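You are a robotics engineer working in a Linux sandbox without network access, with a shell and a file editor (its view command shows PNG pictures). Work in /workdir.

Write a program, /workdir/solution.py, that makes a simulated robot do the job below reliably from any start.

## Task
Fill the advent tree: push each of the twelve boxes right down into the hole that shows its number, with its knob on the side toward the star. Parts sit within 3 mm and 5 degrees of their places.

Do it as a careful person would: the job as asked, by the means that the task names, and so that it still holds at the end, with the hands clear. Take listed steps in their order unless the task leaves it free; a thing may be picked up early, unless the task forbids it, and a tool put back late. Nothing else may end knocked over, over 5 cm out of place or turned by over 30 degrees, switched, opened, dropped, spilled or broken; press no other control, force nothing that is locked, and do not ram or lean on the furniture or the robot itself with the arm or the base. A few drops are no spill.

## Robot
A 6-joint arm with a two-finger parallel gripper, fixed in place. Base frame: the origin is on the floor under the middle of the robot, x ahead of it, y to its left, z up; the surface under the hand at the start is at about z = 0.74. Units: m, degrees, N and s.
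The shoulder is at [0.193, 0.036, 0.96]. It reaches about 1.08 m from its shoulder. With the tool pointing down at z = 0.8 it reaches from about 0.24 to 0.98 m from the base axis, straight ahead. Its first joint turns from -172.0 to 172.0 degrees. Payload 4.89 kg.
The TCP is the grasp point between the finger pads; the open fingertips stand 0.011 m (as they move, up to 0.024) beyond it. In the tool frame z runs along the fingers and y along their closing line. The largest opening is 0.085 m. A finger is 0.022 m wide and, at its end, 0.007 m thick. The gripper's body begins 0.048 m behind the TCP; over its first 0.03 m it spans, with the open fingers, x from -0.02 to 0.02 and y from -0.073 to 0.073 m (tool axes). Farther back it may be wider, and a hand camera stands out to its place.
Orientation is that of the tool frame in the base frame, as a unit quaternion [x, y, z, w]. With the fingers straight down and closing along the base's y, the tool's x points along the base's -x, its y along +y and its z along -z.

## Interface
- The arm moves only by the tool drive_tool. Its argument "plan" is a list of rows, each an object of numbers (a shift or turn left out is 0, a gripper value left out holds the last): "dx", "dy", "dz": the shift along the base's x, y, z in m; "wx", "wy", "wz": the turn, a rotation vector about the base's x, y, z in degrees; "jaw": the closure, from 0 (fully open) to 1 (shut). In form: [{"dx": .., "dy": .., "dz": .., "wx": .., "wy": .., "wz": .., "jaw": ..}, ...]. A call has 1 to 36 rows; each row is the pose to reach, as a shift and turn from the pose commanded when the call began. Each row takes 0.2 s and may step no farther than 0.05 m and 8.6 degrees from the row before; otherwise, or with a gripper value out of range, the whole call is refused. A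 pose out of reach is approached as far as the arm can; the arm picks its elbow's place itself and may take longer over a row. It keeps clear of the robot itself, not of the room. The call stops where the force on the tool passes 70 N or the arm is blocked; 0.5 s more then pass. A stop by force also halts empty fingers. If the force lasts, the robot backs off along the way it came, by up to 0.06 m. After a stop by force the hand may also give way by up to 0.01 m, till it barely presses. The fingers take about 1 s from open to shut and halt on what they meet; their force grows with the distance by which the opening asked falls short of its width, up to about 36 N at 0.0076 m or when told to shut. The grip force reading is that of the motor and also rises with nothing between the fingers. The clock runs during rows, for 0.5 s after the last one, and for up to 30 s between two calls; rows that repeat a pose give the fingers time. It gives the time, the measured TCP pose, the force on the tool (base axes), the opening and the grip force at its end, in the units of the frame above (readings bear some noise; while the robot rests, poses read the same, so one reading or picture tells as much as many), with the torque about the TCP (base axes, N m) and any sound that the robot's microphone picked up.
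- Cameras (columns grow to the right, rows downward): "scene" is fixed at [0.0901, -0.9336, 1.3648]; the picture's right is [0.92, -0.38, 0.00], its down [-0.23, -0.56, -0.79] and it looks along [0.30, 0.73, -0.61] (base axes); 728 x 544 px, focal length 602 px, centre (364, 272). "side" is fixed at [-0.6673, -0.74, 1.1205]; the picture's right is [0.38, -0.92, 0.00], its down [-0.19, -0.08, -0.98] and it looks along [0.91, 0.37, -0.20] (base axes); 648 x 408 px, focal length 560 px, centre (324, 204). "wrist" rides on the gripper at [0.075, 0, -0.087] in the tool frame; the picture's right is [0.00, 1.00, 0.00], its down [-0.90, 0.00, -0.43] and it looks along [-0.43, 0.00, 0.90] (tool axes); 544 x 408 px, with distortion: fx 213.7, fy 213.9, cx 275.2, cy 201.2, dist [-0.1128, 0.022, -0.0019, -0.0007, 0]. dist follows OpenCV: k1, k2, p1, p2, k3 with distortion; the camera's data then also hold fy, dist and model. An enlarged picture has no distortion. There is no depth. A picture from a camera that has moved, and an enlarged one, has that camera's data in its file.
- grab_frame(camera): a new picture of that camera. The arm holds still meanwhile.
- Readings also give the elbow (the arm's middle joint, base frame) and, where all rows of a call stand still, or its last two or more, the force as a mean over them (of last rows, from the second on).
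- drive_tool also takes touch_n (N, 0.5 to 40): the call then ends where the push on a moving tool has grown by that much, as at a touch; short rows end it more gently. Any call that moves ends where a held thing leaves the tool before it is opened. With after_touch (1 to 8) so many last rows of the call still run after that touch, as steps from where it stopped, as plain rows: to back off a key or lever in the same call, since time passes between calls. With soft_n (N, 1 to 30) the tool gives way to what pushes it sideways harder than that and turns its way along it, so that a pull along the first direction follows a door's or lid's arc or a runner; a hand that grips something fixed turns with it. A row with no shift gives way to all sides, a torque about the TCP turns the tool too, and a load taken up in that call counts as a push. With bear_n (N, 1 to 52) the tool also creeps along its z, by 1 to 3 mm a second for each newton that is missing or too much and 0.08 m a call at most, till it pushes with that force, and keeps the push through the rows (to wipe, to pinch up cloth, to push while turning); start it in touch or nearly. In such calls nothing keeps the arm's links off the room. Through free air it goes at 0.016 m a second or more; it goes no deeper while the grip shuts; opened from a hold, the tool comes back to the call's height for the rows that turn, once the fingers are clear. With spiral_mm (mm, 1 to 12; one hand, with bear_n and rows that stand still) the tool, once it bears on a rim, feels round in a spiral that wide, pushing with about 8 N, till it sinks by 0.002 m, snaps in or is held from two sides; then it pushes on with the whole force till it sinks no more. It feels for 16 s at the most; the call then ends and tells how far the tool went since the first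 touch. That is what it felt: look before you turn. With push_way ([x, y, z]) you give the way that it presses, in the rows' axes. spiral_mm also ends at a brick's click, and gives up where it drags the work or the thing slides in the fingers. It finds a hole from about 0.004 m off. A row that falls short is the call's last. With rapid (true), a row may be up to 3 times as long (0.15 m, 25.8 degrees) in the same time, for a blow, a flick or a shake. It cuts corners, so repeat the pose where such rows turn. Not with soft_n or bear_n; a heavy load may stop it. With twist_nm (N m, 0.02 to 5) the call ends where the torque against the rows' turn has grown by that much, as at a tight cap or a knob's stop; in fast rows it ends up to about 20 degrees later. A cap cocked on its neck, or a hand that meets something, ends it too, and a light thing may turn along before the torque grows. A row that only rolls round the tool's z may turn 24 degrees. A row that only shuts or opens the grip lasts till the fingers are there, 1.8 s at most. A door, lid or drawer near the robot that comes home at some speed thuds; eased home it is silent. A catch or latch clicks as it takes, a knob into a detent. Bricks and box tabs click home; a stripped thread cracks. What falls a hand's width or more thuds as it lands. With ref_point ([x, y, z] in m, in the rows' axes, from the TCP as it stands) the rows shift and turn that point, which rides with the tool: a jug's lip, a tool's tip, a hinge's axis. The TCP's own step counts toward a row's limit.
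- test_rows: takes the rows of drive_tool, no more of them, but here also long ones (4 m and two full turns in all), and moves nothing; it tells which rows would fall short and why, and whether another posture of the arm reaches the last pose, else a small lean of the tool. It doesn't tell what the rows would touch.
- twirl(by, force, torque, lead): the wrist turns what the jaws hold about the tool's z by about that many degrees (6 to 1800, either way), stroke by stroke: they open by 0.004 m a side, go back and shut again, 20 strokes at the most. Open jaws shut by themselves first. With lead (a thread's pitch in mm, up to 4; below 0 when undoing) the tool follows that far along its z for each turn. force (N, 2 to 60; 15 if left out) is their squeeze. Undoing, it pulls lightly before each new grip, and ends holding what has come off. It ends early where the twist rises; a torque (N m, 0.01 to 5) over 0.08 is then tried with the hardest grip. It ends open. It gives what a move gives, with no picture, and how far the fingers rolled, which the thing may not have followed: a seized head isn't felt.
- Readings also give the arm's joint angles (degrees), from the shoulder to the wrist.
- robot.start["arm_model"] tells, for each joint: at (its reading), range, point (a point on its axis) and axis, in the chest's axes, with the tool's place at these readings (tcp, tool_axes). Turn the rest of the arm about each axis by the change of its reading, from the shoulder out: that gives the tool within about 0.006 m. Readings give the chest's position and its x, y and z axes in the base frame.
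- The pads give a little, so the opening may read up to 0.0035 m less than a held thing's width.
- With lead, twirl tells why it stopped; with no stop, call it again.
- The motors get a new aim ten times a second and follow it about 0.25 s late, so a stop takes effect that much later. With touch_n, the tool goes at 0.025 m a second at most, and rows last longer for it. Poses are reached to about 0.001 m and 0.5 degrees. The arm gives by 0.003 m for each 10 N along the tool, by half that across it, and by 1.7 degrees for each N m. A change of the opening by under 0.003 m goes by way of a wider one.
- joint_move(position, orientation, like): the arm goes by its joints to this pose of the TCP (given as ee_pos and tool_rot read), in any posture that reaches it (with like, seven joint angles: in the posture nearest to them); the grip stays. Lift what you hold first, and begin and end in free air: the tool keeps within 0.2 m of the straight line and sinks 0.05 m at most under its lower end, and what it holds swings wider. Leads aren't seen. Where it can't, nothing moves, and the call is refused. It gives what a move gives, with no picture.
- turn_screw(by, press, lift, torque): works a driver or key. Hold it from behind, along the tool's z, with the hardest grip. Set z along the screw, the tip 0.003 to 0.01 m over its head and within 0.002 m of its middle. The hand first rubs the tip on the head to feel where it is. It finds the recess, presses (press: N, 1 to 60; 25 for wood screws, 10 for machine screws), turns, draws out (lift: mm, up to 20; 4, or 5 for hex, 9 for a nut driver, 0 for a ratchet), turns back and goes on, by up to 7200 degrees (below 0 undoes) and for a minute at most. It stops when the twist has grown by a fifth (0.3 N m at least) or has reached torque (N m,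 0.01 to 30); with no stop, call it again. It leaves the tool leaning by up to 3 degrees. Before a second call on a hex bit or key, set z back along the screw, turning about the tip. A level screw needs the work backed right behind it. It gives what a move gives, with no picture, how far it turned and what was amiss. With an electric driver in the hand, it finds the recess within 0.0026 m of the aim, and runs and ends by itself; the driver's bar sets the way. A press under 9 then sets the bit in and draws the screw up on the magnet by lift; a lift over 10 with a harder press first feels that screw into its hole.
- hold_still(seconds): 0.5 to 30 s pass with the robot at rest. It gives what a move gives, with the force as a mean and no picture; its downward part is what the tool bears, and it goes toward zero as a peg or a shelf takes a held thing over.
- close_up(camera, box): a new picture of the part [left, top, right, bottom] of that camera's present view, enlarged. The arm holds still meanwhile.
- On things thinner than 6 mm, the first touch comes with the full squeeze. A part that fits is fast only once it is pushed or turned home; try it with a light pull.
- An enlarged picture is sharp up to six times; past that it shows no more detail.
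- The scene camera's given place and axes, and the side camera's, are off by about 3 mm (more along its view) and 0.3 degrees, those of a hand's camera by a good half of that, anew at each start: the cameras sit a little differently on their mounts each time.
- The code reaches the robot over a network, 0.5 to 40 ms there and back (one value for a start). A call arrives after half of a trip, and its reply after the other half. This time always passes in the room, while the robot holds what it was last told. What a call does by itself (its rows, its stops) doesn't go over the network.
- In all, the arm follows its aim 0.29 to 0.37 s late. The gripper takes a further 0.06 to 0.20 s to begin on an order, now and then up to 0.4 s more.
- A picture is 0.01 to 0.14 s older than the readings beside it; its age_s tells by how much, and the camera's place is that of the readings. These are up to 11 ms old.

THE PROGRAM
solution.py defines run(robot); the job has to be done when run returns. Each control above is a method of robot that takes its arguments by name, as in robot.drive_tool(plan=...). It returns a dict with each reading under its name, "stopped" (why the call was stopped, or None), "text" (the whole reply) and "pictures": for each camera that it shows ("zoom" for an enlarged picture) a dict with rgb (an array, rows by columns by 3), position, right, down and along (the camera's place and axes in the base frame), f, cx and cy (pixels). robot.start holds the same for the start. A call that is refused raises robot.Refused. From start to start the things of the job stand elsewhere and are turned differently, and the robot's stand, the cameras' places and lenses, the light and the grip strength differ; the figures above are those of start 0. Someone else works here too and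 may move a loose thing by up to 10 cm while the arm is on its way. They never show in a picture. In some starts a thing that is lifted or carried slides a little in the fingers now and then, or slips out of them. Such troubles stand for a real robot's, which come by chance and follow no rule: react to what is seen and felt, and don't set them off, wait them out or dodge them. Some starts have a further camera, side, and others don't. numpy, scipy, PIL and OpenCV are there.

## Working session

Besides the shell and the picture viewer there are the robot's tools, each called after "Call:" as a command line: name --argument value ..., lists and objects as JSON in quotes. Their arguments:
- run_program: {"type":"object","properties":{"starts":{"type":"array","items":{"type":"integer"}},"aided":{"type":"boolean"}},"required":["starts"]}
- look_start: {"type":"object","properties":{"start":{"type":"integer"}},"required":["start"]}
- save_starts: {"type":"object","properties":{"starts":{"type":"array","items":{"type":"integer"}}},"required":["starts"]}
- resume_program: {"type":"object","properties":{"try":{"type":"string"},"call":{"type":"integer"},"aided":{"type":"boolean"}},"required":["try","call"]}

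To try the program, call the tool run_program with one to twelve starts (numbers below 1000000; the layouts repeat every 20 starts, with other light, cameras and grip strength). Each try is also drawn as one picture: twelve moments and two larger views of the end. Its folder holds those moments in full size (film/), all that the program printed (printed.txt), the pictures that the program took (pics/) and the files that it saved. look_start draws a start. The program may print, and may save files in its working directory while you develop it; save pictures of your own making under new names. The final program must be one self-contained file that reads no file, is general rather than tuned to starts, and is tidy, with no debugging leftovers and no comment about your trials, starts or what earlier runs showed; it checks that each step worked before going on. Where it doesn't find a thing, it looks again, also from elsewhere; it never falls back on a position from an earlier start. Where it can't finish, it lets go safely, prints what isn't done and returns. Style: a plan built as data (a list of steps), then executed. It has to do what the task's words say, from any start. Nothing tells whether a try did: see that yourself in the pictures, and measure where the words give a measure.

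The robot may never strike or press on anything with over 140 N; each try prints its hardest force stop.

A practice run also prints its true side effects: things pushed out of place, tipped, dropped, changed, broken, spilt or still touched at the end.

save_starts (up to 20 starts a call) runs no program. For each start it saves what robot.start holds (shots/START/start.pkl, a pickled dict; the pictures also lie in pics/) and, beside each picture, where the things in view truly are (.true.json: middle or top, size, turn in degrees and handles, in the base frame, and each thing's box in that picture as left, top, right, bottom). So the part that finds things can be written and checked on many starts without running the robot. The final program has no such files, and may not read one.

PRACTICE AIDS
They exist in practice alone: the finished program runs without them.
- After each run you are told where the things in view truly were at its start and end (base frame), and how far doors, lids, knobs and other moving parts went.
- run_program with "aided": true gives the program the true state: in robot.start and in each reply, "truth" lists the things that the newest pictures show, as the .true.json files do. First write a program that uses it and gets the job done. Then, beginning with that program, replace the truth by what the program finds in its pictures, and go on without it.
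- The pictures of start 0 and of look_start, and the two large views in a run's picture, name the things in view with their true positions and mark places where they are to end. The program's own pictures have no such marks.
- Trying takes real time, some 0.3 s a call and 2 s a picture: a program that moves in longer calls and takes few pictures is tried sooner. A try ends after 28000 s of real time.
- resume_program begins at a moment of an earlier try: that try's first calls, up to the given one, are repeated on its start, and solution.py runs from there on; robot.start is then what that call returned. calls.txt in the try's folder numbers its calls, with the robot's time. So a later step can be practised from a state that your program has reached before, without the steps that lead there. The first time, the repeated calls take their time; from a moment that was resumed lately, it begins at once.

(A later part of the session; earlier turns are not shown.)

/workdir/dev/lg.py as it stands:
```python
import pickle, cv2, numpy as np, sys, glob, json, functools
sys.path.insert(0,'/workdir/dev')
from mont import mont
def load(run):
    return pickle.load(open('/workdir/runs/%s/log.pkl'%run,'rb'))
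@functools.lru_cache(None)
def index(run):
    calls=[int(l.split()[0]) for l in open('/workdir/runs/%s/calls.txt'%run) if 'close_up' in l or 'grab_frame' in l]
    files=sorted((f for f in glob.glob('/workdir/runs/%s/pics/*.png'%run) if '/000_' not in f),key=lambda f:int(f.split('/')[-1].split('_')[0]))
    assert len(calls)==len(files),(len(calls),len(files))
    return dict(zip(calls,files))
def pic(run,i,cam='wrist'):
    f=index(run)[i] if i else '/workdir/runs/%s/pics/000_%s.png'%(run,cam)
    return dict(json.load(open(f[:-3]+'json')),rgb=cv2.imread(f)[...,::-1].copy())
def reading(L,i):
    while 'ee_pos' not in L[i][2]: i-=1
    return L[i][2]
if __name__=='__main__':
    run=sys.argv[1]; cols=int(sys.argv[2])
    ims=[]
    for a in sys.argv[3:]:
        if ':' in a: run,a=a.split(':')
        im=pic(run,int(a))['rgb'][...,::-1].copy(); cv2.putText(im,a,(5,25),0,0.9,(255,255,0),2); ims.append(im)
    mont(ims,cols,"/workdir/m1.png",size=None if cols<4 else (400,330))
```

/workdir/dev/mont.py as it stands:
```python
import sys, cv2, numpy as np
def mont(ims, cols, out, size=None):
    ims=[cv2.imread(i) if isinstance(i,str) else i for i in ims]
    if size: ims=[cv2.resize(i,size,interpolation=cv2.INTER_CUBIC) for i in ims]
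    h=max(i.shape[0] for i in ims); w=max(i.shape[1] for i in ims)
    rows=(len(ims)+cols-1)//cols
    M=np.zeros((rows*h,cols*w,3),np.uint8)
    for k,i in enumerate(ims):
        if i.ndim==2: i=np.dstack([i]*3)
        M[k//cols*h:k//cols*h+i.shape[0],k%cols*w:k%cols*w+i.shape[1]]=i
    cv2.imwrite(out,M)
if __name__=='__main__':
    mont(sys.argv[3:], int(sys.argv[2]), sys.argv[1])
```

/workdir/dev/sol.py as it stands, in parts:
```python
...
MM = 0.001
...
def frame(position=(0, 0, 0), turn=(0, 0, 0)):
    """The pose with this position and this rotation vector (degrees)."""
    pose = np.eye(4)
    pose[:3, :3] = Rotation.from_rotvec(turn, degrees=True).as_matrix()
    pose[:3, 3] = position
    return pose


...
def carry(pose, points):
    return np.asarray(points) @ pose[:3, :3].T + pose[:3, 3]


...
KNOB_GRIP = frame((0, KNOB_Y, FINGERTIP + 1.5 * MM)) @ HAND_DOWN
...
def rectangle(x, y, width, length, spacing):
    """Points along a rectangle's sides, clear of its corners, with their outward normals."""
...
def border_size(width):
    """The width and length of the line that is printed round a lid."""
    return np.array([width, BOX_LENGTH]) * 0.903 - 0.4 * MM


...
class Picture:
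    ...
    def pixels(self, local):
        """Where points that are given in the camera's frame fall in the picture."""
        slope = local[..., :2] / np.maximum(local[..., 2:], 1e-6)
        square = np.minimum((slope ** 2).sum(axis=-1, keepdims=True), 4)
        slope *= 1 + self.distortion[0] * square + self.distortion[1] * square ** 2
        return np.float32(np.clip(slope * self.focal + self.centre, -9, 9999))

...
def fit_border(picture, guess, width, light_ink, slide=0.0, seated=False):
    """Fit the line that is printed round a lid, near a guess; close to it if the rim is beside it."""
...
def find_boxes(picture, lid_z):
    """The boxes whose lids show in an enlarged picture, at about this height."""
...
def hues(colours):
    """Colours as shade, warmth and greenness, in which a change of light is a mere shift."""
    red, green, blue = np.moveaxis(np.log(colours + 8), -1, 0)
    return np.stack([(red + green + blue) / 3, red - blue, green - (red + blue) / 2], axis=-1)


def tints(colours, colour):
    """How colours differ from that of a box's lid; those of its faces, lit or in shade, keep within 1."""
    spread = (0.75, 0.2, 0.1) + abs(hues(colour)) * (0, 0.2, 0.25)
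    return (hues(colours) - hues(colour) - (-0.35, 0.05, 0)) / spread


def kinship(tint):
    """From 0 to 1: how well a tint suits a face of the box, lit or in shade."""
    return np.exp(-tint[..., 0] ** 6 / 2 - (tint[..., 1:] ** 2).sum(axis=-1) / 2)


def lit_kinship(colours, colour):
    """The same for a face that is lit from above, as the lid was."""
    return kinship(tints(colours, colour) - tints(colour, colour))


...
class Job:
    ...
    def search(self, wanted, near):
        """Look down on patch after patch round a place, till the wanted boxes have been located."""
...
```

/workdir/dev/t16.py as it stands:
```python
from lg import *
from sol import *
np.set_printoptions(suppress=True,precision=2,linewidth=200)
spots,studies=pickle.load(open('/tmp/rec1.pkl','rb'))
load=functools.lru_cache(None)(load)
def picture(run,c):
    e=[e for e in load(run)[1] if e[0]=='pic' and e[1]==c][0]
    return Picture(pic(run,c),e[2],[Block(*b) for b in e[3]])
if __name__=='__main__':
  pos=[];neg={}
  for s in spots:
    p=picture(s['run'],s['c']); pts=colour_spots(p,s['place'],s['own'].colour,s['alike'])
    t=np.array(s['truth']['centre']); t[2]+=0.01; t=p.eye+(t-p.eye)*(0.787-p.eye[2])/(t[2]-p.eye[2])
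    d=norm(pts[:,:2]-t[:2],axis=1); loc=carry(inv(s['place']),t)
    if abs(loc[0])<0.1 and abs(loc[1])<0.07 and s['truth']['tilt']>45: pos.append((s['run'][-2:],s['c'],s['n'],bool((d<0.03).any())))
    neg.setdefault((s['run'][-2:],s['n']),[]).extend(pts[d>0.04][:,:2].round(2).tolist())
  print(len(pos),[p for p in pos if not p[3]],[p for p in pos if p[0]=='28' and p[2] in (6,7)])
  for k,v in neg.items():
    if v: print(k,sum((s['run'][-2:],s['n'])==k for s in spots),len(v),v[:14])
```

```bash
cd /workdir/runs; grep -v "^ *#[0-9]* \(saw\|rel\)" 011_start24/printed.txt | grep -v "t=[0-9.]*  \['stops so far" | cut -c1-230 | grep -m1 -B16 -A12 "stops so far: 1,"; for s in 20 21 22 23 24 27 28 29; do echo == $s; grep "^put box\|^check\|^setting\|^find\|^calib\|^read" 011_start$s/printed.txt | grep -v INDUCED | cut -c1-150; done
```

```text
#425 studied 4 [ 593. -378.  787.] False l1 [ 553. -287.  839.] s0.97
#438 shape q 0.11
TRUTH 4 [([0.584, -0.31, 0.766], 90)]
#438 studied 4 [ 768. -281.  787.] False l1 [ 553. -287.  839.] s0.97
#449 shape q 0.17
TRUTH 4 [([0.584, -0.31, 0.766], 90)]
#449 studied 4 [ 735. -306.  787.] False l1 [ 553. -287.  839.] s0.97
#462 shape q 0.18
TRUTH 4 [([0.584, -0.31, 0.766], 90)]
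#462 studied 4 [ 667. -204.  787.] False l1 [ 553. -287.  839.] s0.97
#473 shape q 0.15
TRUTH 4 [([0.584, -0.31, 0.766], 90)]
#473 studied 4 [ 697. -137.  787.] False l1 [ 553. -287.  839.] s0.97
#486 shape q 0.02
TRUTH 4 [([0.584, -0.31, 0.766], 90)]
#486 studied 4 [661.  34. 787.] False l1 [ 553. -287.  839.] s0.97
   #498 t=1234.4 stopped in row 18: the force on the tool passed its limit at 88 N (the readings are from after the stop) ['stops so far: 1, the hardest at 88 N'] F [1.2, -0.8, 5.6] gap 0.0851 [0.7217, 0.2154, 0.9407]
put box 4 into its hole: the move was stopped in row 18: the force on the tool passed its limit at 88 N (the readings are from after the stop); the commanded pose is now the measured one
#513 shape q 0.26
TRUTH 4 [([0.584, -0.31, 0.766], 90)]
#513 studied 4 [ 542. -276.  787.] False l1 [ 553. -287.  839.] s0.97
#528 shape q 0.29
TRUTH 4 [([0.584, -0.31, 0.766], 90)]
#528 studied 4 [ 464. -224.  787.] False l1 [ 553. -287.  839.] s0.97
#539 shape q 0.10
TRUTH 4 [([0.584, -0.31, 0.766], 90)]
#539 studied 4 [ 529. -224.  787.] False l1 [ 553. -287.  839.] s0.97
#552 shape q 0.10
TRUTH 4 [([0.584, -0.31, 0.766], 90)]
== 20
put box 4 into its hole: there is no free grip on the fallen box within reach
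put box 4 into its hole: there is no free grip on the fallen box within reach
put box 4 into its hole: there is no free grip on the fallen box within reach
put box 4 into its hole: there is no free grip on the fallen box within reach
put box 4 into its hole: there is no free grip on the fallen box within reach
put box 7 into its hole: the move was stopped in row 3: the force on the tool passed its limit at 87 N (the readings are from after the stop); the com
put box 7 into its hole: the move was stopped in row 3: the force on the tool passed its limit at 83 N (the readings are from after the stop); the com
put box 7 into its hole: the move was stopped in row 3: the force on the tool passed its limit at 86 N (the readings are from after the stop); the com
put box 7 into its hole: the move was stopped in row 3: the force on the tool passed its limit at 84 N (the readings are from after the stop); the com
put box 7 into its hole: the move was stopped in row 3: the force on the tool passed its limit at 83 N (the readings are from after the stop); the com
put box 8 into its hole: the move was stopped in row 3: the force on the tool passed its limit at 83 N (the readings are from after the stop); the com
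put box 8 into its hole: the move was stopped in row 3: the force on the tool passed its limit at 84 N (the readings are from after the stop); the com
put box 8 into its hole: the move was stopped in row 3: the force on the tool passed its limit at 84 N (the readings are from after the stop); the com
put box 8 into its hole: the move was stopped in row 3: the force on the tool passed its limit at 91 N (the readings are from after the stop); the com
put box 8 into its hole: the move was stopped in row 3: the force on the tool passed its limit at 82 N (the readings are from after the stop); the com
put box 10 into its hole: the move was stopped in row 2: the force on the tool changed by as much as was asked; the commanded pose now lies on the row
setting box 10 aside: the move was stopped in row 2: the force on the tool changed by as much as was asked; the commanded pose now lies on the row's l
== 21
put box 2 into its hole: the move was stopped in row 2: the held thing left the tool; the commanded pose is now the measured one
put box 3 into its hole: the move was stopped in row 18: the held thing left the tool; the commanded pose is now the measured one
put box 9 into its hole: the fingers do not get round the box
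put box 9 into its hole: the fingers do not get round the box
== 22
put box 4 into its hole: the fingers shut to 0 mm, not to 12 mm
put box 4 into its hole: the fingers shut to 0 mm, not to 12 mm
put box 4 into its hole: the fingers shut to 0 mm, not to 12 mm
put box 4 into its hole: the fingers shut to 0 mm, not to 12 mm
put box 4 into its hole: the fingers shut to 0 mm, not to 12 mm
put box 4 into its hole: the move was stopped in row 2: the held thing left the tool; the commanded pose is now the measured one
== 23
== 24
put box 4 into its hole: the move was stopped in row 18: the force on the tool passed its limit at 88 N (the readings are from after the stop); the co
put box 7 into its hole: the move was stopped in row 8: the held thing left the tool; the commanded pose is now the measured one
put box 11 into its hole: the move was stopped in row 3: the force on the tool changed by as much as was asked; the commanded pose now lies on the row
setting box 11 aside: the move was stopped in row 3: the force on the tool changed by as much as was asked; the commanded pose now lies on the row's l
== 27
put box 3 into its hole: the fingers do not get round the box
put box 8 into its hole: the box does not line up with its hole
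== 28
put box 6 into its hole: the box does not line up with its hole
put box 8 into its hole: no picture shows the boxes [8]
put box 9 into its hole: the fingers do not get round the box
put box 9 into its hole: the fingers do not get round the box
put box 9 into its hole: the fingers do not get round the box
put box 9 into its hole: the fingers do not get round the box
put box 8 into its hole: no picture shows the boxes [8]
== 29
```

```bash
cd /workdir/dev; grep -n "" ../runs/011_start20/printed.txt | sed -n '/picked 4/,/picked 5/p' | cut -c1-220 | head -50;  grep -A6 "#459 picked" ../runs/011_start20/printed.txt | cut -c1-220; python3 lg.py 011_start20 2 462 463 465 466 2>&1 | tail -1; grep -n "^ *46[0-9] " ../runs/011_start20/calls.txt | cut -c1-150
```

```text
67:#246 picked 4 t 375.1 real 425 q6 -160.9 gap 0.0114 hand [ 0.18 -0.39  0.78 -0.33 -0.4  -0.17]
68:put box 4 into its hole: INDUCED DROP
69:   #263 saw 4:[ 536. -228.  787.] l90 h-135 s0.95
70:TRUTH 4 [([0.541, -0.224, 0.787], 90)]
71:#263 studied 4 [ 567. -187.  787.] True l90 [ 541. -223.  787.] s0.95
72:put box 4 into its hole: there is no free grip on the fallen box within reach
73:   #266 saw 2:[ 571. -317.  782.] l4 h-135 s0.93
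74:   #268 saw 2:[ 571. -315.  788.] l35 h-131 s0.71
75:   #270 saw 2:[ 571. -317.  783.] l0 h-135 s0.92
76:   #272 saw 4:[ 536. -228.  787.] l90 h-135 s0.95
77:TRUTH 4 [([0.541, -0.224, 0.787], 90)]
78:#272 studied 4 [ 554. -221.  787.] True l90 [ 541. -223.  787.] s0.95
79:put box 4 into its hole: there is no free grip on the fallen box within reach
80:   #275 saw 2:[ 571. -317.  783.] l1 h-134 s0.97
81:   #279 saw 2:[ 571. -316.  782.] l0 h-135 s0.98
82:   #281 saw 4:[ 536. -228.  787.] l90 h-135 s0.96
83:TRUTH 4 [([0.541, -0.224, 0.787], 90)]
84:#281 studied 4 [ 553. -219.  787.] True l90 [ 541. -223.  787.] s0.96
85:put box 4 into its hole: there is no free grip on the fallen box within reach
86:   #284 saw 2:[ 570. -317.  782.] l3 h-135 s0.94
87:   #288 saw 2:[ 571. -316.  783.] l1 h-134 s0.90
88:   #290 saw 4:[ 536. -228.  787.] l90 h-135 s0.96
89:TRUTH 4 [([0.541, -0.224, 0.787], 90)]
90:#290 studied 4 [ 553. -220.  787.] True l90 [ 541. -223.  787.] s0.96
91:put box 4 into its hole: there is no free grip on the fallen box within reach
92:   #293 saw 2:[ 571. -317.  784.] l2 h-134 s0.90
93:   #297 saw 2:[ 571. -317.  782.] l1 h-135 s0.97
94:   #299 saw 4:[ 536. -228.  787.] l90 h-135 s0.96
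95:TRUTH 4 [([0.541, -0.224, 0.787], 90)]
96:#299 studied 4 [ 553. -219.  787.] True l90 [ 541. -223.  787.] s0.96
97:put box 4 into its hole: there is no free grip on the fallen box within reach
98:#307 picked 5 t 494.7 real 582 q6 -56.0 gap 0.0109 hand [-0.49 -0.68 -0.24 -0.02 -0.23  0.27]
795:#1143 picked 4 t 2168.2 real 2467 q6 -98.0 gap 0.0113 hand [-0.43 -0.29  0.36 -0.28 -1.84 -0.39]
796:TRUE TREE [ 0.44 -0.33  0.78] -108.928668435709 falsified by 0.026362191348815376
797:   #1144 t=2169.5  ['stops so far: 10, the hardest at 91 N'] F [0.8, -0.2, -0.7] gap 0.0113 [0.5889, -0.2375, 0.8634]
798:   #1145 t=2172.7  ['stops so far: 10, the hardest at 91 N'] F [-0.3, -0.5, 0.0] gap 0.0113 [0.4567, -0.2821, 0.8635]
799:   #1147 rel None hand [-0.43 -1.26  0.44 -0.15 -1.83 -0.33] s0.97 tree [ 422.4 -318.9] -120.87 sup 0.09
800:   #1148 t=2174.8  ['stops so far: 10, the hardest at 91 N'] F [0.3, 0.0, -0.7] gap 0.0113 [0.4862, -0.3575, 1.0135]
801:   #1150 t=2186.9  ['stops so far: 10, the hardest at 91 N'] F [-0.1, -0.4, 0.1] gap 0.0113 [0.5131, -0.3572, 0.9324]
802:#1151 tree [ 443.98 -334.15  781.19   -0.     -0.   -108.95]
803:   #1152 t=2190.2  ['stops so far: 10, the hardest at 91 N'] F [0.7, 0.0, 1.2] gap 0.0113 [0.4705, -0.2926, 0.8639]
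804:   #1154 rel [ 0.9   0.89 55.1  -0.33  0.41 -0.05] hand [-0.32 -1.21  0.3  -0.38 -1.35 -0.33] s0.97 tree [ 444.  -334.3] -108.91 sup 0.91
805:   #1155 t=2191.9  ['stops so far: 10, the hardest at 91 N'] F [-0.1, 0.1, -0.4] gap 0.0113 [0.4695, -0.2903, 0.8398]
806:   #1157 rel [-0.87 -0.5  31.17  0.36  0.09 -0.09] hand [-0.45 -1.08  0.41 -0.   -1.25 -0.36] s0.97 tree [ 443.9 -334.3] -108.92 sup 0.84
807:   #1158 t=2193.1  ['stops so far: 10, the hardest at 91 N'] F [0.0, -1.0, -0.2] gap 0.0113 [0.4695, -0.2915, 0.8387]
808:   #1160 rel [ 0.15 -0.31 30.24 -0.2   0.04 -0.04] hand [-0.43 -1.    0.39 -0.23 -1.24 -0.36] s0.97 tree [ 444.  -334.4] -108.96 sup 0.87
809:   #1161 t=2195.9 stopped in row 10: TOUCH ['stops so far: 10, the hardest at 91 N'] F [0.4, 0.9, 1.3] gap 0.0113 [0.4698, -0.2916, 0.8083]
810:   #1163 rel [ 0.34  0.   -0.18 -0.26  0.12 -0.03] hand [-0.33 -0.91  0.52 -0.31 -1.16 -0.31] s0.97 tree [ 444.1 -334.4] -108.92 sup 0.92
811:   #1164 t=2197.3  ['stops so far: 10, the hardest at 91 N'] F [0.2, 0.0, -0.4] gap 0.0267 [0.4694, -0.2928, 0.8085]
812:   #1165 t=2198.8  ['stops so far: 10, the hardest at 91 N'] F [0.2, -0.3, -0.3] gap 0.0267 [0.4706, -0.292, 0.8634]
#459 picked 7 t 771.7 real 858 q6 121.7 gap 0.011 hand [ 0.85  0.74  1.13 -0.07 -0.53 -0.66]
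   #463 rel [-1.27 -0.2  55.56 -1.18 -0.99 -2.61] hand [-0.63 -0.09  1.72 -1.09 -1.19 -3.  ] s0.82 tree [ 523.  -303.3] -134.90 sup 0.92
   #464 t=778.9   F [0.3, 13.2, 51.4] gap 0.0116 [0.5485, -0.2295, 0.8603]
   #466 rel [-1.79 -0.32 52.87  0.25 -1.62 -1.12] hand [-0.81 -0.08  1.82 -0.94 -2.74 -3.66] s0.82 tree [ 523.  -303.5] -134.91 sup 0.94
   #467 t=780.1 stopped in row 3: the force on the tool passed its limit at 87 N (the readings are from after the stop) ['stops so far: 1, the hardest at 87 N'] F [0.9, 0.2, 6.4] gap 0.0111 [0.5499, -0.2314, 0.861]
put box 7 into its hole: the move was stopped in row 3: the force on the tool passed its limit at 87 N (the readings are from after the stop); the commanded pose is now the measured one
   #468 t=780.9  ['stops so far: 1, the hardest at 87 N'] F [1.1, 1.0, 6.9] gap 0.0111 [0.5498, -0.2312, 0.861]
460:460 773.0 s drive_tool
461:461 777.3 s drive_tool
462:462 777.3 s close_up
463:463 777.4 s close_up
464:464 778.9 s drive_tool
465:465 778.9 s close_up
466:466 779.0 s close_up
467:467 780.1 s drive_tool
468:468 780.9 s drive_tool
469:469 782.2 s test_rows
```

```bash
cd /workdir/dev; python3 lg.py 011_start20 2 257 259 261 263; grep -n "^ *2[56][0-9] " ../runs/011_start20/calls.txt | cut -c1-100 | tail -14; sed -n 1,22p ../runs/011_start20/printed.txt | cut -c1-250
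```

```text
256:256 393.5 s drive_tool
257:257 393.5 s close_up
258:258 396.7 s drive_tool
259:259 396.8 s close_up
260:260 398.6 s drive_tool
261:261 398.7 s close_up
262:262 402.6 s drive_tool
263:263 402.6 s close_up
264:264 407.9 s drive_tool
265:265 411.4 s drive_tool
266:266 411.4 s close_up
267:267 413.5 s drive_tool
268:268 413.5 s close_up
269:269 416.8 s drive_tool
#3 tree [ 523.05 -302.53  781.19   -0.     -0.   -135.09]
#13 mount [-0.35  0.32  0.38 -0.07 -0.09 -0.14] tree [ 522.79 -303.69  781.19   -0.     -0.   -135.01]
#15 holes [1, 2, 3, 4, 5, 6, 7, 8, 9, 10, 11, 12]
   #19 saw 4:[578. -49. 777.] l1 h51 s0.95
   #21 saw 12:[ 388. -370.  778.] l0 h-113 s0.92
   #23 saw 12:[ 388. -369.  777.] l0 h-113 s0.97 10:[ 280. -327.  777.] l0 h152 s0.97
   #25 saw 6:[ 434. -423.  777.] l0 h147 s0.97 12:[ 388. -369.  777.] l0 h-113 s0.98
   #27 saw 1:[ 497. -509.  777.] l0 h-60 s0.98 6:[ 434. -422.  776.] l1 h147 s0.94
   #31 saw 11:[ 794. -285.  777.] l0 h151 s0.94 7:[ 719. -175.  777.] l0 h104 s0.96
   #33 saw 7:[ 720. -175.  777.] l0 h104 s0.97
   #35 saw 2:[683.  13. 777.] l0 h102 s0.97 4:[578. -49. 777.] l0 h51 s0.88
   #37 saw 4:[578. -51. 773.] l2 h51 s0.90
   #39 saw 4:[578. -49. 777.] l0 h51 s0.91
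   #43 saw 10:[ 280. -327.  777.] l0 h152 s0.91
   #49 saw 3:[ 282. -509.  777.] l0 h-153 s0.96 3:[ 282. -509.  777.] l0 h-153 s0.96
   #51 saw 8:[ 341. -604.  778.] l0 h-18 s0.98
   #59 saw 11:[ 794. -284.  777.] l0 h151 s0.98
   #61 saw 5:[ 841. -183.  777.] l0 h-56 s0.95
   #63 saw 5:[ 841. -184.  777.] l0 h-56 s0.97 7:[ 719. -175.  777.] l0 h104 s0.95 9:[758. -98. 777.] l1 h-1 s0.95
#69 picked 1 t 104.0 real 171 q6 -90.0 gap 0.0113 hand [-0.67  0.29  0.47  0.37 -0.01 -0.18]
put box 1 into its hole: INDUCED DROP
#90 shape q 1.03
```

View /workdir/m1.png

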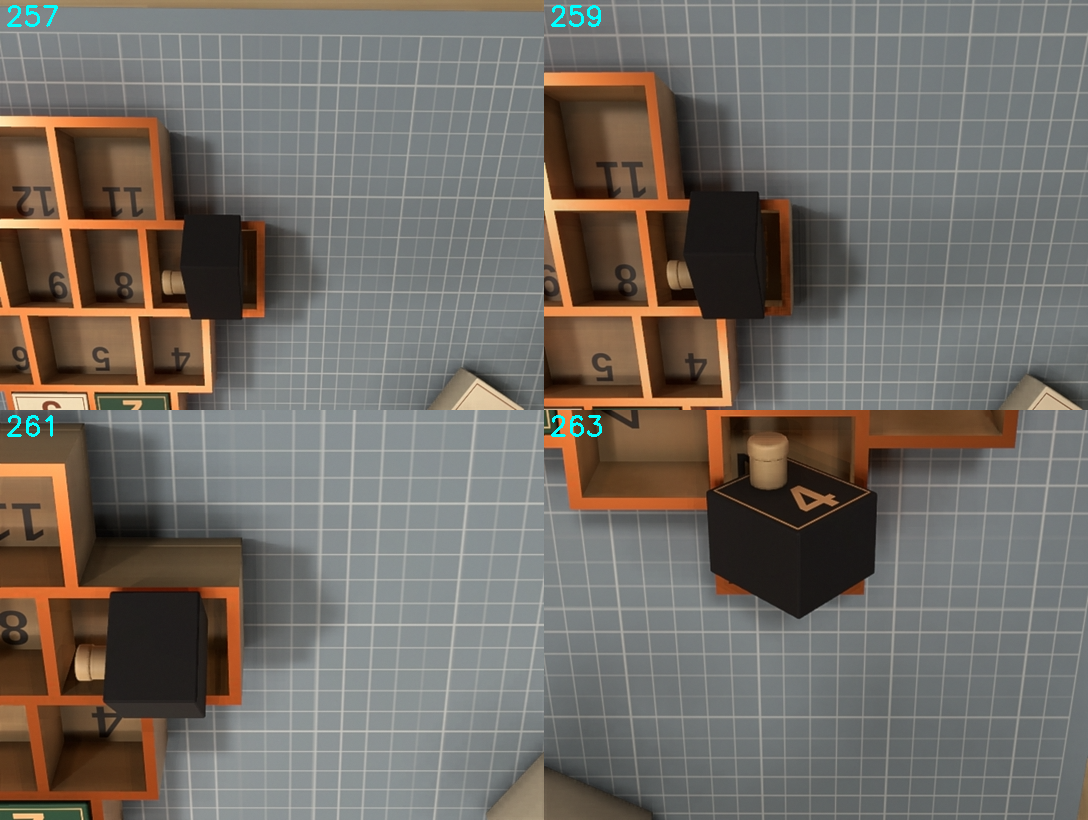

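```bash
cd /workdir/dev; grep -B24 "does not line up" ../runs/011_start27/printed.txt | cut -c1-200; echo; grep -B24 "does not line up" ../runs/011_start28/printed.txt | cut -c1-200
```

```text
   #526 saw 1:[ 584. -576.  783.] l0 h-135 s0.98
   #528 saw 1:[ 584. -577.  783.] l2 h-135 s0.94
#528 shape q 0.89
TRUTH 8 [([0.669, -0.554, 0.768], 90)]
#528 studied 8 [ 659. -557.  787.] True l90 [ 669. -554.  769.] s0.00
#529 free grip on the fallen box 114 best 27.954 chosen 27.954 [ 670. -553.  782.] z [-0.3  -0.4  -0.87] x [ 0.51  0.7  -0.5 ] (0.034,)
#533 took 0.034 0.0341 phi 60
#534 free spot for the box 297 best 0.011 chosen 0.011 [ 606. -356.  783.] z [ 0.5   0.29 -0.82] x [0.71 0.41 0.57] ()
   #540 t=983.8 stopped in row 5: TOUCH  F [0.3, 0.1, 0.8] gap 0.0341 [0.6061, -0.3574, 0.783]
#542 set down
   #544 saw 8:[ 608. -356.  777.] l1 h-60 s0.98
#550 picked 8 t 1002.6 real 1225 q6 -74.1 gap 0.0114 hand [-0.3   0.4   0.72 -0.4   0.3   0.17]
   #554 rel [ 0.67 -0.28 54.85  0.39 -0.49 -0.06] hand [-0.8  -0.43  0.49 -0.09  0.07  0.08] s0.95 tree [ 524.2 -515.8] -135.04 sup 0.99
   #557 rel [ 0.13 -3.13 37.45 -0.11 -0.02  0.01] hand [ 0.18 -3.08  7.26 -0.41  0.12  0.13] s0.66 tree [ 524.  -515.8] -135.06 sup 0.99
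   #558 t=1009.7   F [-2.9, 4.0, 7.5] gap 0.0114 [0.5158, -0.4797, 0.8339]
   #560 rel [-0.88  1.88 25.49 -0.33  0.    0.03] hand [-0.6  -0.08  0.34 -0.44  0.24  0.15] s0.95 tree [ 524.1 -516.1] -135.05 sup 0.93
   #563 rel [-0.53 -1.69 34.48  0.01  0.17  0.01] hand [-1.45 -3.56  7.82 -0.52  0.22  0.13] s0.60 tree [ 523.8 -515.9] -135.05 sup 0.95
   #564 t=1012.2   F [-3.1, 4.7, 8.2] gap 0.0114 [0.5146, -0.4809, 0.8337]
   #566 rel [ 0.63  1.62 25.21 -0.23  0.2  -0.01] hand [-0.48 -0.54  0.24 -0.45  0.13  0.12] s0.96 tree [ 523.8 -516.1] -135.05 sup 0.99
   #569 rel [ 0.04  1.58 27.63  0.51 -0.1   0.  ] hand [-0.62 -0.31  0.57 -0.32  0.07  0.12] s0.95 tree [ 524.1 -516. ] -135.06 sup 0.96
   #572 rel [-0.12 -3.67 37.53  0.19 -0.18  0.03] hand [-1.83 -3.51  8.55 -0.25  0.28  0.14] s0.56 tree [ 524.  -515.9] -135.07 sup 0.96
   #573 t=1016.0   F [-4.6, 4.6, 10.1] gap 0.0114 [0.515, -0.481, 0.8334]
   #575 rel [-0.61 -1.05 32.95 -0.56  0.33 -0.01] hand [-1.69 -3.3   8.27 -0.33  0.32  0.11] s0.58 tree [ 524. -516.] -135.05 sup 0.98
   #576 t=1017.2   F [-3.1, 6.0, 14.4] gap 0.0114 [0.5154, -0.4815, 0.8331]
put box 8 into its hole: the box does not line up with its hole

   #333 saw 11:[ 763. -331.  780.] l1 h-68 s0.96
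   #336 saw 1:[ 619. -401.  783.] l2 h-135 s0.87 2:[ 605. -353.  784.] l0 h-135 s0.98
#336 shape q 0.99
TRUTH 6 [([0.678, -0.361, 0.766], 90)]
#336 studied 6 [ 668. -363.  788.] True l91 [ 678. -360.  767.] s0.00
#337 free grip on the fallen box 264 best 15.620 chosen 15.620 [ 683. -356.  790.] z [-0.38 -0.35 -0.86] x [ 0.62  0.59 -0.51] (0.038,)
#342 took 0.038 0.0382 phi 60
#343 free spot for the box 296 best 0.013 chosen 0.013 [ 463. -467.  792.] z [-0.29 -0.5  -0.82] x [-0.41 -0.71  0.57] ()
   #350 t=629.1 stopped in row 5: TOUCH  F [-0.8, -0.9, 1.9] gap 0.0382 [0.4636, -0.4672, 0.7946]
#352 set down
   #354 saw 6:[ 457. -478.  778.] l0 h60 s0.97
#361 picked 6 t 648.0 real 794 q6 146.5 gap 0.0108 hand [ 0.2   0.17  1.09 -0.22  0.3  -0.05]
   #366 rel [-1.05  0.83 54.96 -0.22 -0.26  0.17] hand [-0.77  0.5   0.84 -0.42  0.29 -0.12] s0.93 tree [ 558.7 -339.2] -134.96 sup 0.95
   #369 rel [-0.27 -2.43 37.36 -0.22  0.23  0.17] hand [-1.26 -2.39  7.64 -0.45  0.26 -0.16] s0.59 tree [ 558.5 -339.4] -134.99 sup 0.91
   #370 t=658.3   F [-2.5, 2.7, 7.2] gap 0.0108 [0.53, -0.3832, 0.8341]
   #372 rel [ 0.74  2.04 25.5  -0.27  0.15  0.09] hand [-0.52  0.73  0.71 -0.36  0.11 -0.09] s0.93 tree [ 558.6 -339.4] -135.00 sup 0.90
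   #375 rel [-1.05 -2.15 33.84  1.07 -0.04 -0.19] hand [-1.54 -2.3   7.94  0.54  0.36 -0.16] s0.60 tree [ 558.6 -339.5] -135.00 sup 0.90
   #376 t=660.9   F [-2.0, 3.2, 7.1] gap 0.0108 [0.5299, -0.3836, 0.834]
   #378 rel [ 1.09  2.   25.45 -0.98 -0.07  0.24] hand [-0.67  0.9   0.77 -0.33  0.19 -0.19] s0.93 tree [ 558.7 -339.4] -135.00 sup 0.91
   #381 rel [-0.73 -2.77 34.57  0.47 -0.01 -0.19] hand [-1.59 -2.54  8.51  0.05  0.43  0.01] s0.56 tree [ 558.7 -339.2] -134.98 sup 0.96
   #382 t=663.4   F [-2.8, 2.7, 5.2] gap 0.0108 [0.5303, -0.3831, 0.8341]
   #384 rel [ 0.75  2.08 25.76 -0.41  0.06 -0.16] hand [-0.48  0.81  1.1  -0.41  0.29 -0.06] s0.93 tree [ 558.8 -339.3] -134.92 sup 0.90
   #387 rel [-0.42 -2.28 34.91 -0.76 -0.24  0.29] hand [-1.63 -2.73  8.61 -1.24  0.06 -0.11] s0.56 tree [ 558.5 -339.3] -134.96 sup 0.97
   #388 t=665.9   F [-1.6, 1.1, 4.9] gap 0.0108 [0.5307, -0.384, 0.8344]
put box 6 into its hole: the box does not line up with its hole
```

```bash
cd /workdir/dev; sed -n '/picked 4/,/#498/p' ../runs/011_start24/printed.txt | grep -v TRUTH| cut -c1-160 | head -40; echo; sed -n '/picked 8/,/no picture/p' ../runs/011_start28/printed.txt | cut -c1-160 | head -20; grep -n "^ *\(49[0-9]\) " ../runs/011_start24/calls.txt | cut -c1-60
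```

```text
#326 picked 4 t 665.1 real 817 q6 164.8 gap 0.0117 hand [-1.04  0.14 -0.08 -0.07 -1.63 -7.33]
put box 4 into its hole: INDUCED DROP
   #336 saw 1:[ 545. -398.  782.] l1 h-135 s0.98 2:[ 532. -351.  783.] l0 h-135 s0.98 7:[ 647. -233.  777.] l0 h-25 s0.98 3:[ 499. -383.  792.] l24 h-134 s0.80
   #338 saw 2:[ 532. -350.  783.] l0 h-135 s0.98 7:[ 647. -233.  777.] l0 h-25 s0.98
   #340 saw 2:[ 532. -351.  783.] l0 h-135 s0.98
   #344 saw 2:[ 532. -351.  783.] l0 h-135 s0.98
   #347 saw 2:[ 532. -351.  783.] l0 h-135 s0.98
#347 shape q 0.32
#347 studied 4 [ 543. -277.  787.] False l1 [ 553. -287.  839.] s0.97
#362 shape q 0.32
#362 studied 4 [ 469. -227.  787.] False l1 [ 553. -287.  839.] s0.97
   #364 saw 6:[ 357. -420.  777.] l0 h25 s0.97
#375 shape q 0.02
#375 studied 4 [ 399. -249.  787.] False l1 [ 553. -287.  839.] s0.97
   #377 saw 6:[ 356. -420.  777.] l0 h25 s0.97
   #381 saw 6:[ 357. -420.  777.] l0 h25 s0.97
   #384 saw 6:[ 356. -420.  777.] l0 h25 s0.97
   #386 saw 6:[ 357. -421.  777.] l0 h25 s0.97
#386 shape q 0.24
#386 studied 4 [ 373. -388.  787.] False l1 [ 553. -287.  839.] s0.97
   #388 saw 2:[ 533. -350.  783.] l0 h-135 s0.98 6:[ 357. -420.  777.] l0 h25 s0.97 1:[ 546. -397.  783.] l0 h-135 s0.98
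   #390 saw 1:[ 546. -397.  783.] l0 h-135 s0.98 2:[ 532. -350.  783.] l0 h-135 s0.98 3:[ 497. -386.  796.] l17 h-135 s0.69
   #392 saw 3:[ 498. -385.  783.] l0 h-135 s0.97
   #394 saw 1:[ 546. -397.  782.] l0 h-135 s0.96 3:[ 498. -384.  782.] l0 h-135 s0.95
   #397 saw 1:[ 546. -398.  784.] l1 h-135 s0.96 6:[ 356. -420.  777.] l0 h25 s0.97
   #399 saw 3:[ 503. -381.  798.] l6 h-135 s0.86
#399 shape q 0.05
#399 studied 4 [ 464. -411.  787.] False l1 [ 553. -287.  839.] s0.97
   #401 saw 1:[ 545. -397.  783.] l0 h-135 s0.98
   #403 saw 1:[ 545. -397.  783.] l0 h-135 s0.98 2:[ 532. -350.  783.] l0 h-135 s0.97 3:[ 497. -385.  783.] l1 h-135 s0.97
   #405 saw 1:[ 546. -397.  783.] l0 h-135 s0.98 2:[ 535. -351.  778.] l3 h-135 s0.91 3:[ 498. -385.  783.] l0 h-135 s0.97
   #407 saw 2:[ 527. -355.  789.] l73 h-116 s0.74 1:[ 545. -397.  783.] l0 h-135 s0.98 3:[ 497. -384.  783.] l0 h-135 s0.96
   #412 saw 1:[ 546. -398.  783.] l0 h-135 s0.98 3:[ 507. -382.  799.] l6 h-136 s0.84
#412 shape q 0.02
#412 studied 4 [ 509. -430.  787.] False l1 [ 553. -287.  839.] s0.97
   #414 saw 11:[ 678. -314.  777.] l0 h-138 s0.98 1:[ 545. -398.  783.] l0 h-135 s0.98
   #416 saw 11:[ 679. -314.  777.] l0 h-138 s0.91 1:[ 545. -398.  783.] l0 h-135 s0.98 2:[ 532. -350.  784.] l1 h-135 s0.96 3:[ 497. -385.  783.] l0 h-135 s0.97
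   #418 saw 1:[ 546. -398.  783.] l0 h-135 s0.98
   #420 saw 2:[ 532. -350.  782.] l0 h-135 s0.98 1:[ 545. -397.  782.] l0 h-135 s0.98
   #425 saw 1:[ 545. -398.  783.] l0 h-135 s0.98 2:[ 532. -351.  783.] l0 h-135 s0.97 4:[ 590. -308.  766.] l90 h-163 s0.85

#493 picked 8 t 829.9 real 985 q6 -157.2 gap 0.0115 hand [ 0.33 -0.49  0.06 -0.19  0.9   0.01]
put box 8 into its hole: INDUCED DROP
   #504 saw 1:[ 619. -400.  783.] l0 h-135 s0.98 2:[ 606. -352.  783.] l1 h-134 s0.98 6:[ 523. -375.  783.] l0 h-135 s0.98 4:[ 593. -304.  783.] l0 h-135 s0.91 
   #508 saw 2:[ 606. -353.  784.] l1 h-134 s0.97 6:[ 524. -375.  784.] l0 h-135 s0.97 5:[ 559. -339.  783.] l1 h-135 s0.97 4:[ 594. -304.  783.] l2 h-135 s0.95 
   #510 saw 5:[ 559. -338.  782.] l1 h-135 s0.92 6:[ 524. -374.  784.] l1 h-135 s0.97 12:[ 321. -404.  777.] l0 h-53 s0.95
   #512 saw 1:[ 619. -400.  783.] l3 h-135 s0.93 6:[ 524. -374.  783.] l0 h-135 s0.98 3:[ 572. -386.  779.] l42 h-130 s0.76
   #516 saw 11:[ 762. -330.  777.] l0 h-68 s0.96
   #518 saw 11:[ 763. -331.  777.] l0 h-68 s0.98
   #520 saw 11:[ 763. -331.  777.] l0 h-68 s0.94 9:[ 764. -194.  777.] l0 h97 s0.97
   #522 saw 9:[ 764. -196.  777.] l0 h97 s0.90
   #530 saw 12:[ 321. -404.  778.] l0 h-53 s0.97
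   #532 saw 10:[ 247. -471.  778.] l0 h-16 s0.97 12:[ 321. -404.  778.] l0 h-53 s0.97
   #554 saw 1:[ 620. -400.  783.] l0 h-135 s0.98 2:[ 606. -352.  783.] l0 h-134 s0.98 3:[ 572. -387.  783.] l0 h-135 s0.96
   #556 saw 1:[ 620. -401.  783.] l0 h-135 s0.98 2:[ 606. -353.  784.] l0 h-134 s0.97 5:[ 559. -340.  783.] l0 h-135 s0.96 4:[ 594. -304.  784.] l1 h-135 s0.95 
   #558 saw 1:[ 620. -400.  783.] l0 h-135 s0.97 2:[ 606. -352.  784.] l0 h-134 s0.97 6:[ 524. -374.  784.] l1 h-135 s0.98 5:[ 559. -339.  783.] l0 h-135 s0.97 
   #570 saw 1:[ 620. -400.  784.] l1 h-135 s0.95 2:[ 606. -353.  783.] l0 h-134 s0.92 11:[ 763. -331.  777.] l0 h-68 s0.98
   #572 saw 9:[ 764. -195.  777.] l0 h97 s0.97
   #576 saw 5:[ 559. -340.  782.] l0 h-135 s0.97
   #578 saw 6:[ 524. -374.  784.] l1 h-135 s0.94 4:[ 592. -304.  787.] l2 h-135 s0.92
   #580 saw 12:[ 322. -404.  777.] l0 h-53 s0.97 10:[ 247. -472.  777.] l0 h-16 s0.97
490:490 1216.1 s close_up
491:491 1218.5 s drive_tool
492:492 1218.5 s close_up
493:493 1222.4 s drive_tool
494:494 1222.4 s close_up
495:495 1225.7 s drive_tool
496:496 1225.7 s close_up
497:497 1230.4 s drive_tool
498:498 1234.4 s drive_tool
499:499 1235.7 s drive_tool
```

```bash
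cd /workdir/dev; cat > t22.py <<'EOF'
from t16 import *
import re
ims=[]
for run,c,n,good in (('011_start27',556,8,553),('011_start28',368,6,365),('011_start20',1206,8,1210)):
    L,E=load(run); p=picture(run,c); r=reading(L,c)
    tool=frame(r['ee_pos'],Rotation.from_quat(r['tool_rot']).as_rotvec(degrees=True))
    guess=tool@inv(KNOB_GRIP)@frame((-0.0007,0,0.0005))
    im=np.uint8(p.rgb[...,::-1]).copy()
    for slide,seated,col in ((3*MM,False,(0,0,255)),(0,True,(0,255,0))):
        f=fit_border(p,guess,0.034,True,slide,seated); print(run,slide,seated,f.support,(KNOB_GRIP@inv(tool)@f.pose)[:3,3]*1000)
        for q in p.pixels(carry(inv(p.pose)@f.pose,rectangle(0,0,*border_size(0.034),1.2*MM).points)): cv2.circle(im,tuple(np.int32(q)),1,col,-1)
    ims.append(im)
mont(ims,3,'/workdir/m1.png')
EOF
python3 t22.py
```

```text
011_start27 0.003 False 0.9310344827586207 [ 0.18 -3.08  7.26]
011_start27 0 True 1.0 [-0.74 -0.29  0.51]
011_start28 0.003 False 0.0 [-0.35  2.44  0.89]
011_start28 0 True 1.0 [-0.34  0.54  0.95]
011_start20 0.003 False 0.9666666666666667 [-1.14 -3.78  7.43]
011_start20 0 True 1.0 [-0.19 -0.77  0.31]
```

View /workdir/m1.png

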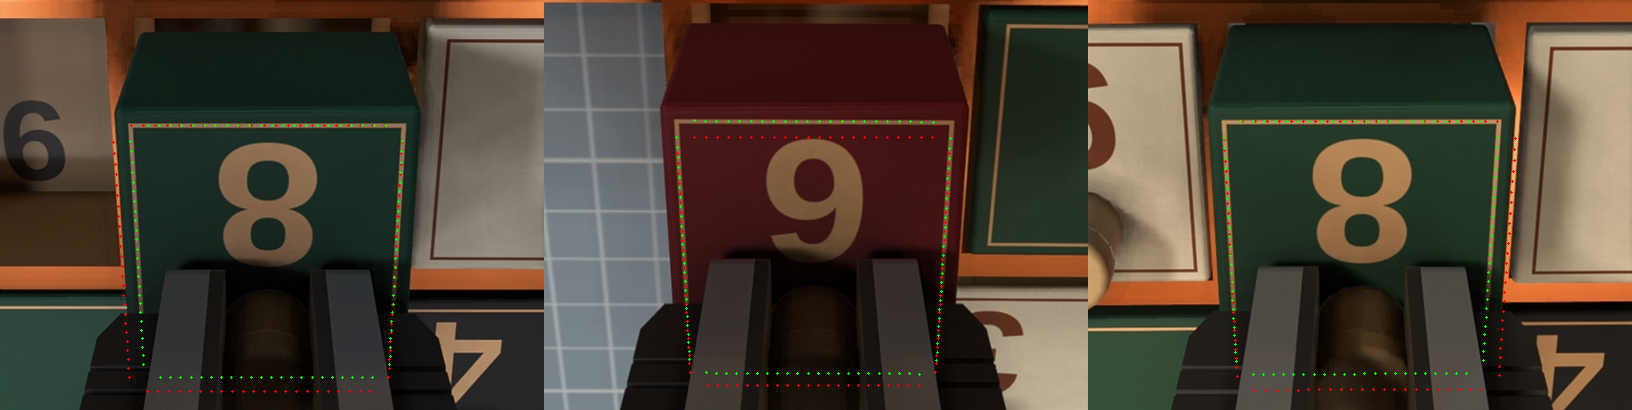

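```bash
cd /workdir/dev; python3 lg.py 011_start24 3 336 338 496 011_start28:504 508 556
```

```text
(no output)
```

View /workdir/m1.png

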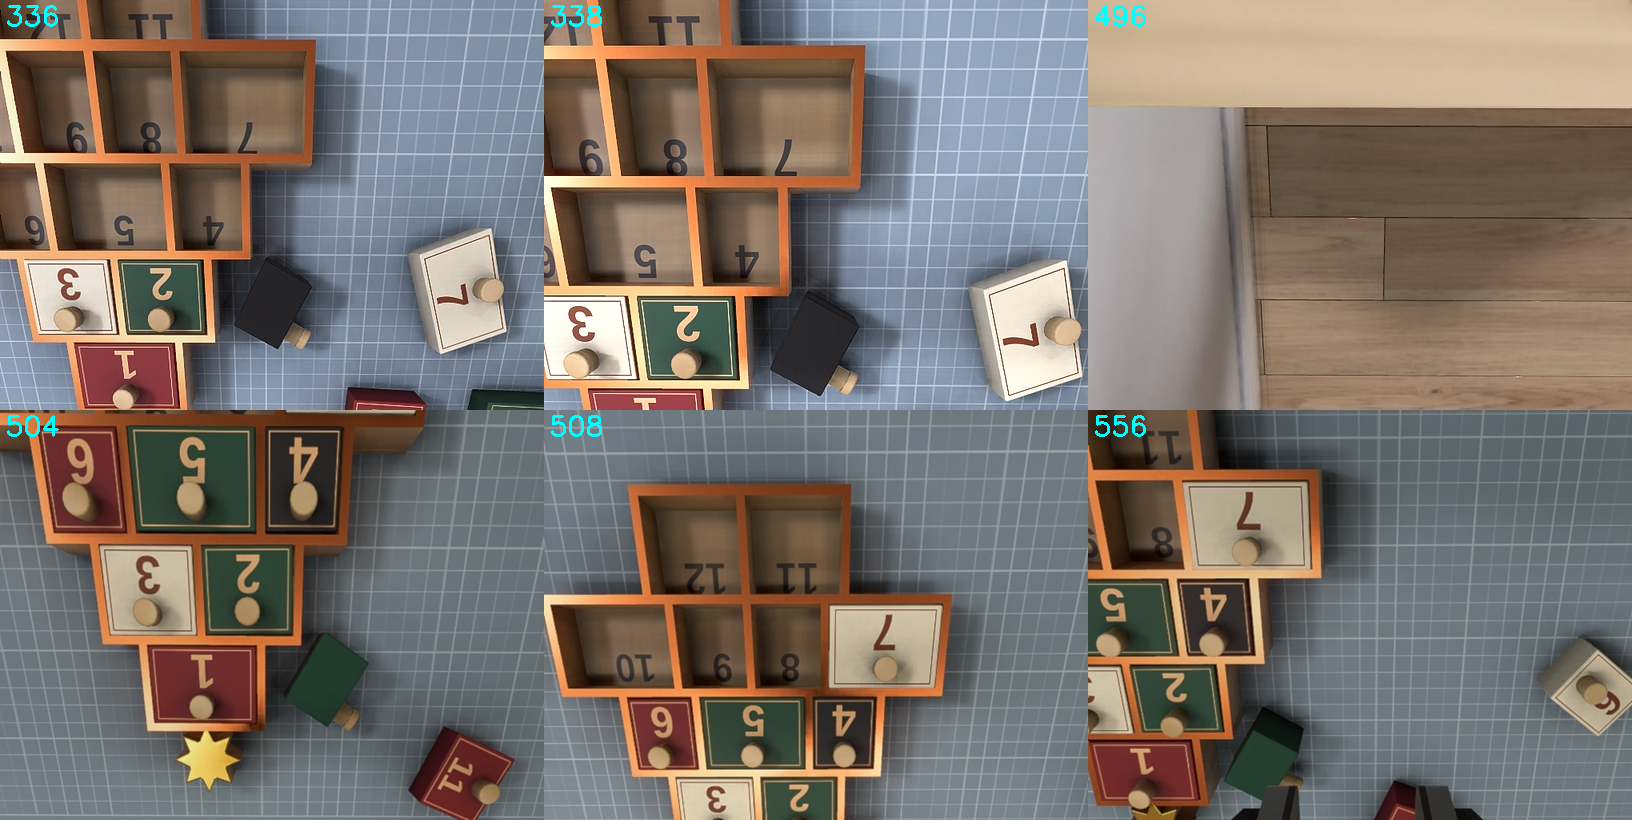

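```bash
cd /workdir/dev; cat > t23.py <<'EOF'
from t16 import *
import re
for run,n,c,px in (('011_start24',4,336,(272,300)),('011_start28',8,504,(328,268))):
    txt=open('/workdir/runs/%s/printed.txt'%run).read()
    p=picture(run,c); face=p.rgb[px[1]-5:px[1]+5,px[0]-5:px[0]+5].mean((0,1)); print('face',face,hues(face))
    for m in re.finditer(r'#(\d+) saw (.*)',txt):
        k=int(m.group(1))
        if k<c and re.search(r'(^| )%d:'%n,m.group(2)):
            for b in find_boxes(picture(run,k),0.777):
                if b.number==n: print(k,'%.2f'%b.score,b.colour,hues(b.colour),'kin %.2f lit %.2f'%(kinship(tints(face,b.colour)),lit_kinship(face,b.colour)))
EOF
python3 t23.py
```

```text
face [36.57 35.14 38.24] [ 3.8  -0.04 -0.05]
19 0.97 [55.   53.53 57.  ] [ 4.15 -0.03 -0.04] kin 0.96 lit 0.99
21 0.92 [45.96 43.88 46.65] [ 3.98 -0.01 -0.05] kin 0.93 lit 0.99
39 0.90 [65.   63.25 67.12] [ 4.29 -0.03 -0.04] kin 0.95 lit 0.95
41 0.94 [51.83 49.72 52.32] [ 4.08 -0.01 -0.04] kin 0.92 lit 0.98
152 0.96 [60.05 58.71 62.85] [ 4.23 -0.04 -0.04] kin 0.97 lit 0.98
154 0.95 [60.34 59.17 63.03] [ 4.23 -0.04 -0.04] kin 0.97 lit 0.97
160 0.97 [51.74 50.02 53.75] [ 4.09 -0.03 -0.05] kin 0.97 lit 1.00
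163 0.97 [70.63 70.37 76.15] [ 4.39 -0.07 -0.04] kin 0.99 lit 0.87
180 0.90 [57.04 55.33 59.06] [ 4.18 -0.03 -0.04] kin 0.96 lit 0.99
232 0.95 [51.45 49.62 52.93] [ 4.08 -0.02 -0.04] kin 0.95 lit 0.99
238 0.92 [44.67 42.75 45.36] [ 3.96 -0.01 -0.04] kin 0.93 lit 0.99
240 0.95 [45.67 44.06 47.16] [ 3.98 -0.03 -0.04] kin 0.96 lit 1.00
243 0.98 [70.62 70.18 75.8 ] [ 4.38 -0.06 -0.04] kin 0.99 lit 0.88
face [33.94 58.94 43.82] [ 3.96 -0.21  0.36]
27 0.97 [48.52 65.06 49.66] [ 4.13 -0.02  0.25] kin 0.38 lit 0.50
133 0.97 [53.33 70.15 54.52] [ 4.2  -0.02  0.23] kin 0.35 lit 0.46
282 0.97 [53.58 70.85 54.85] [ 4.21 -0.02  0.24] kin 0.37 lit 0.47
```

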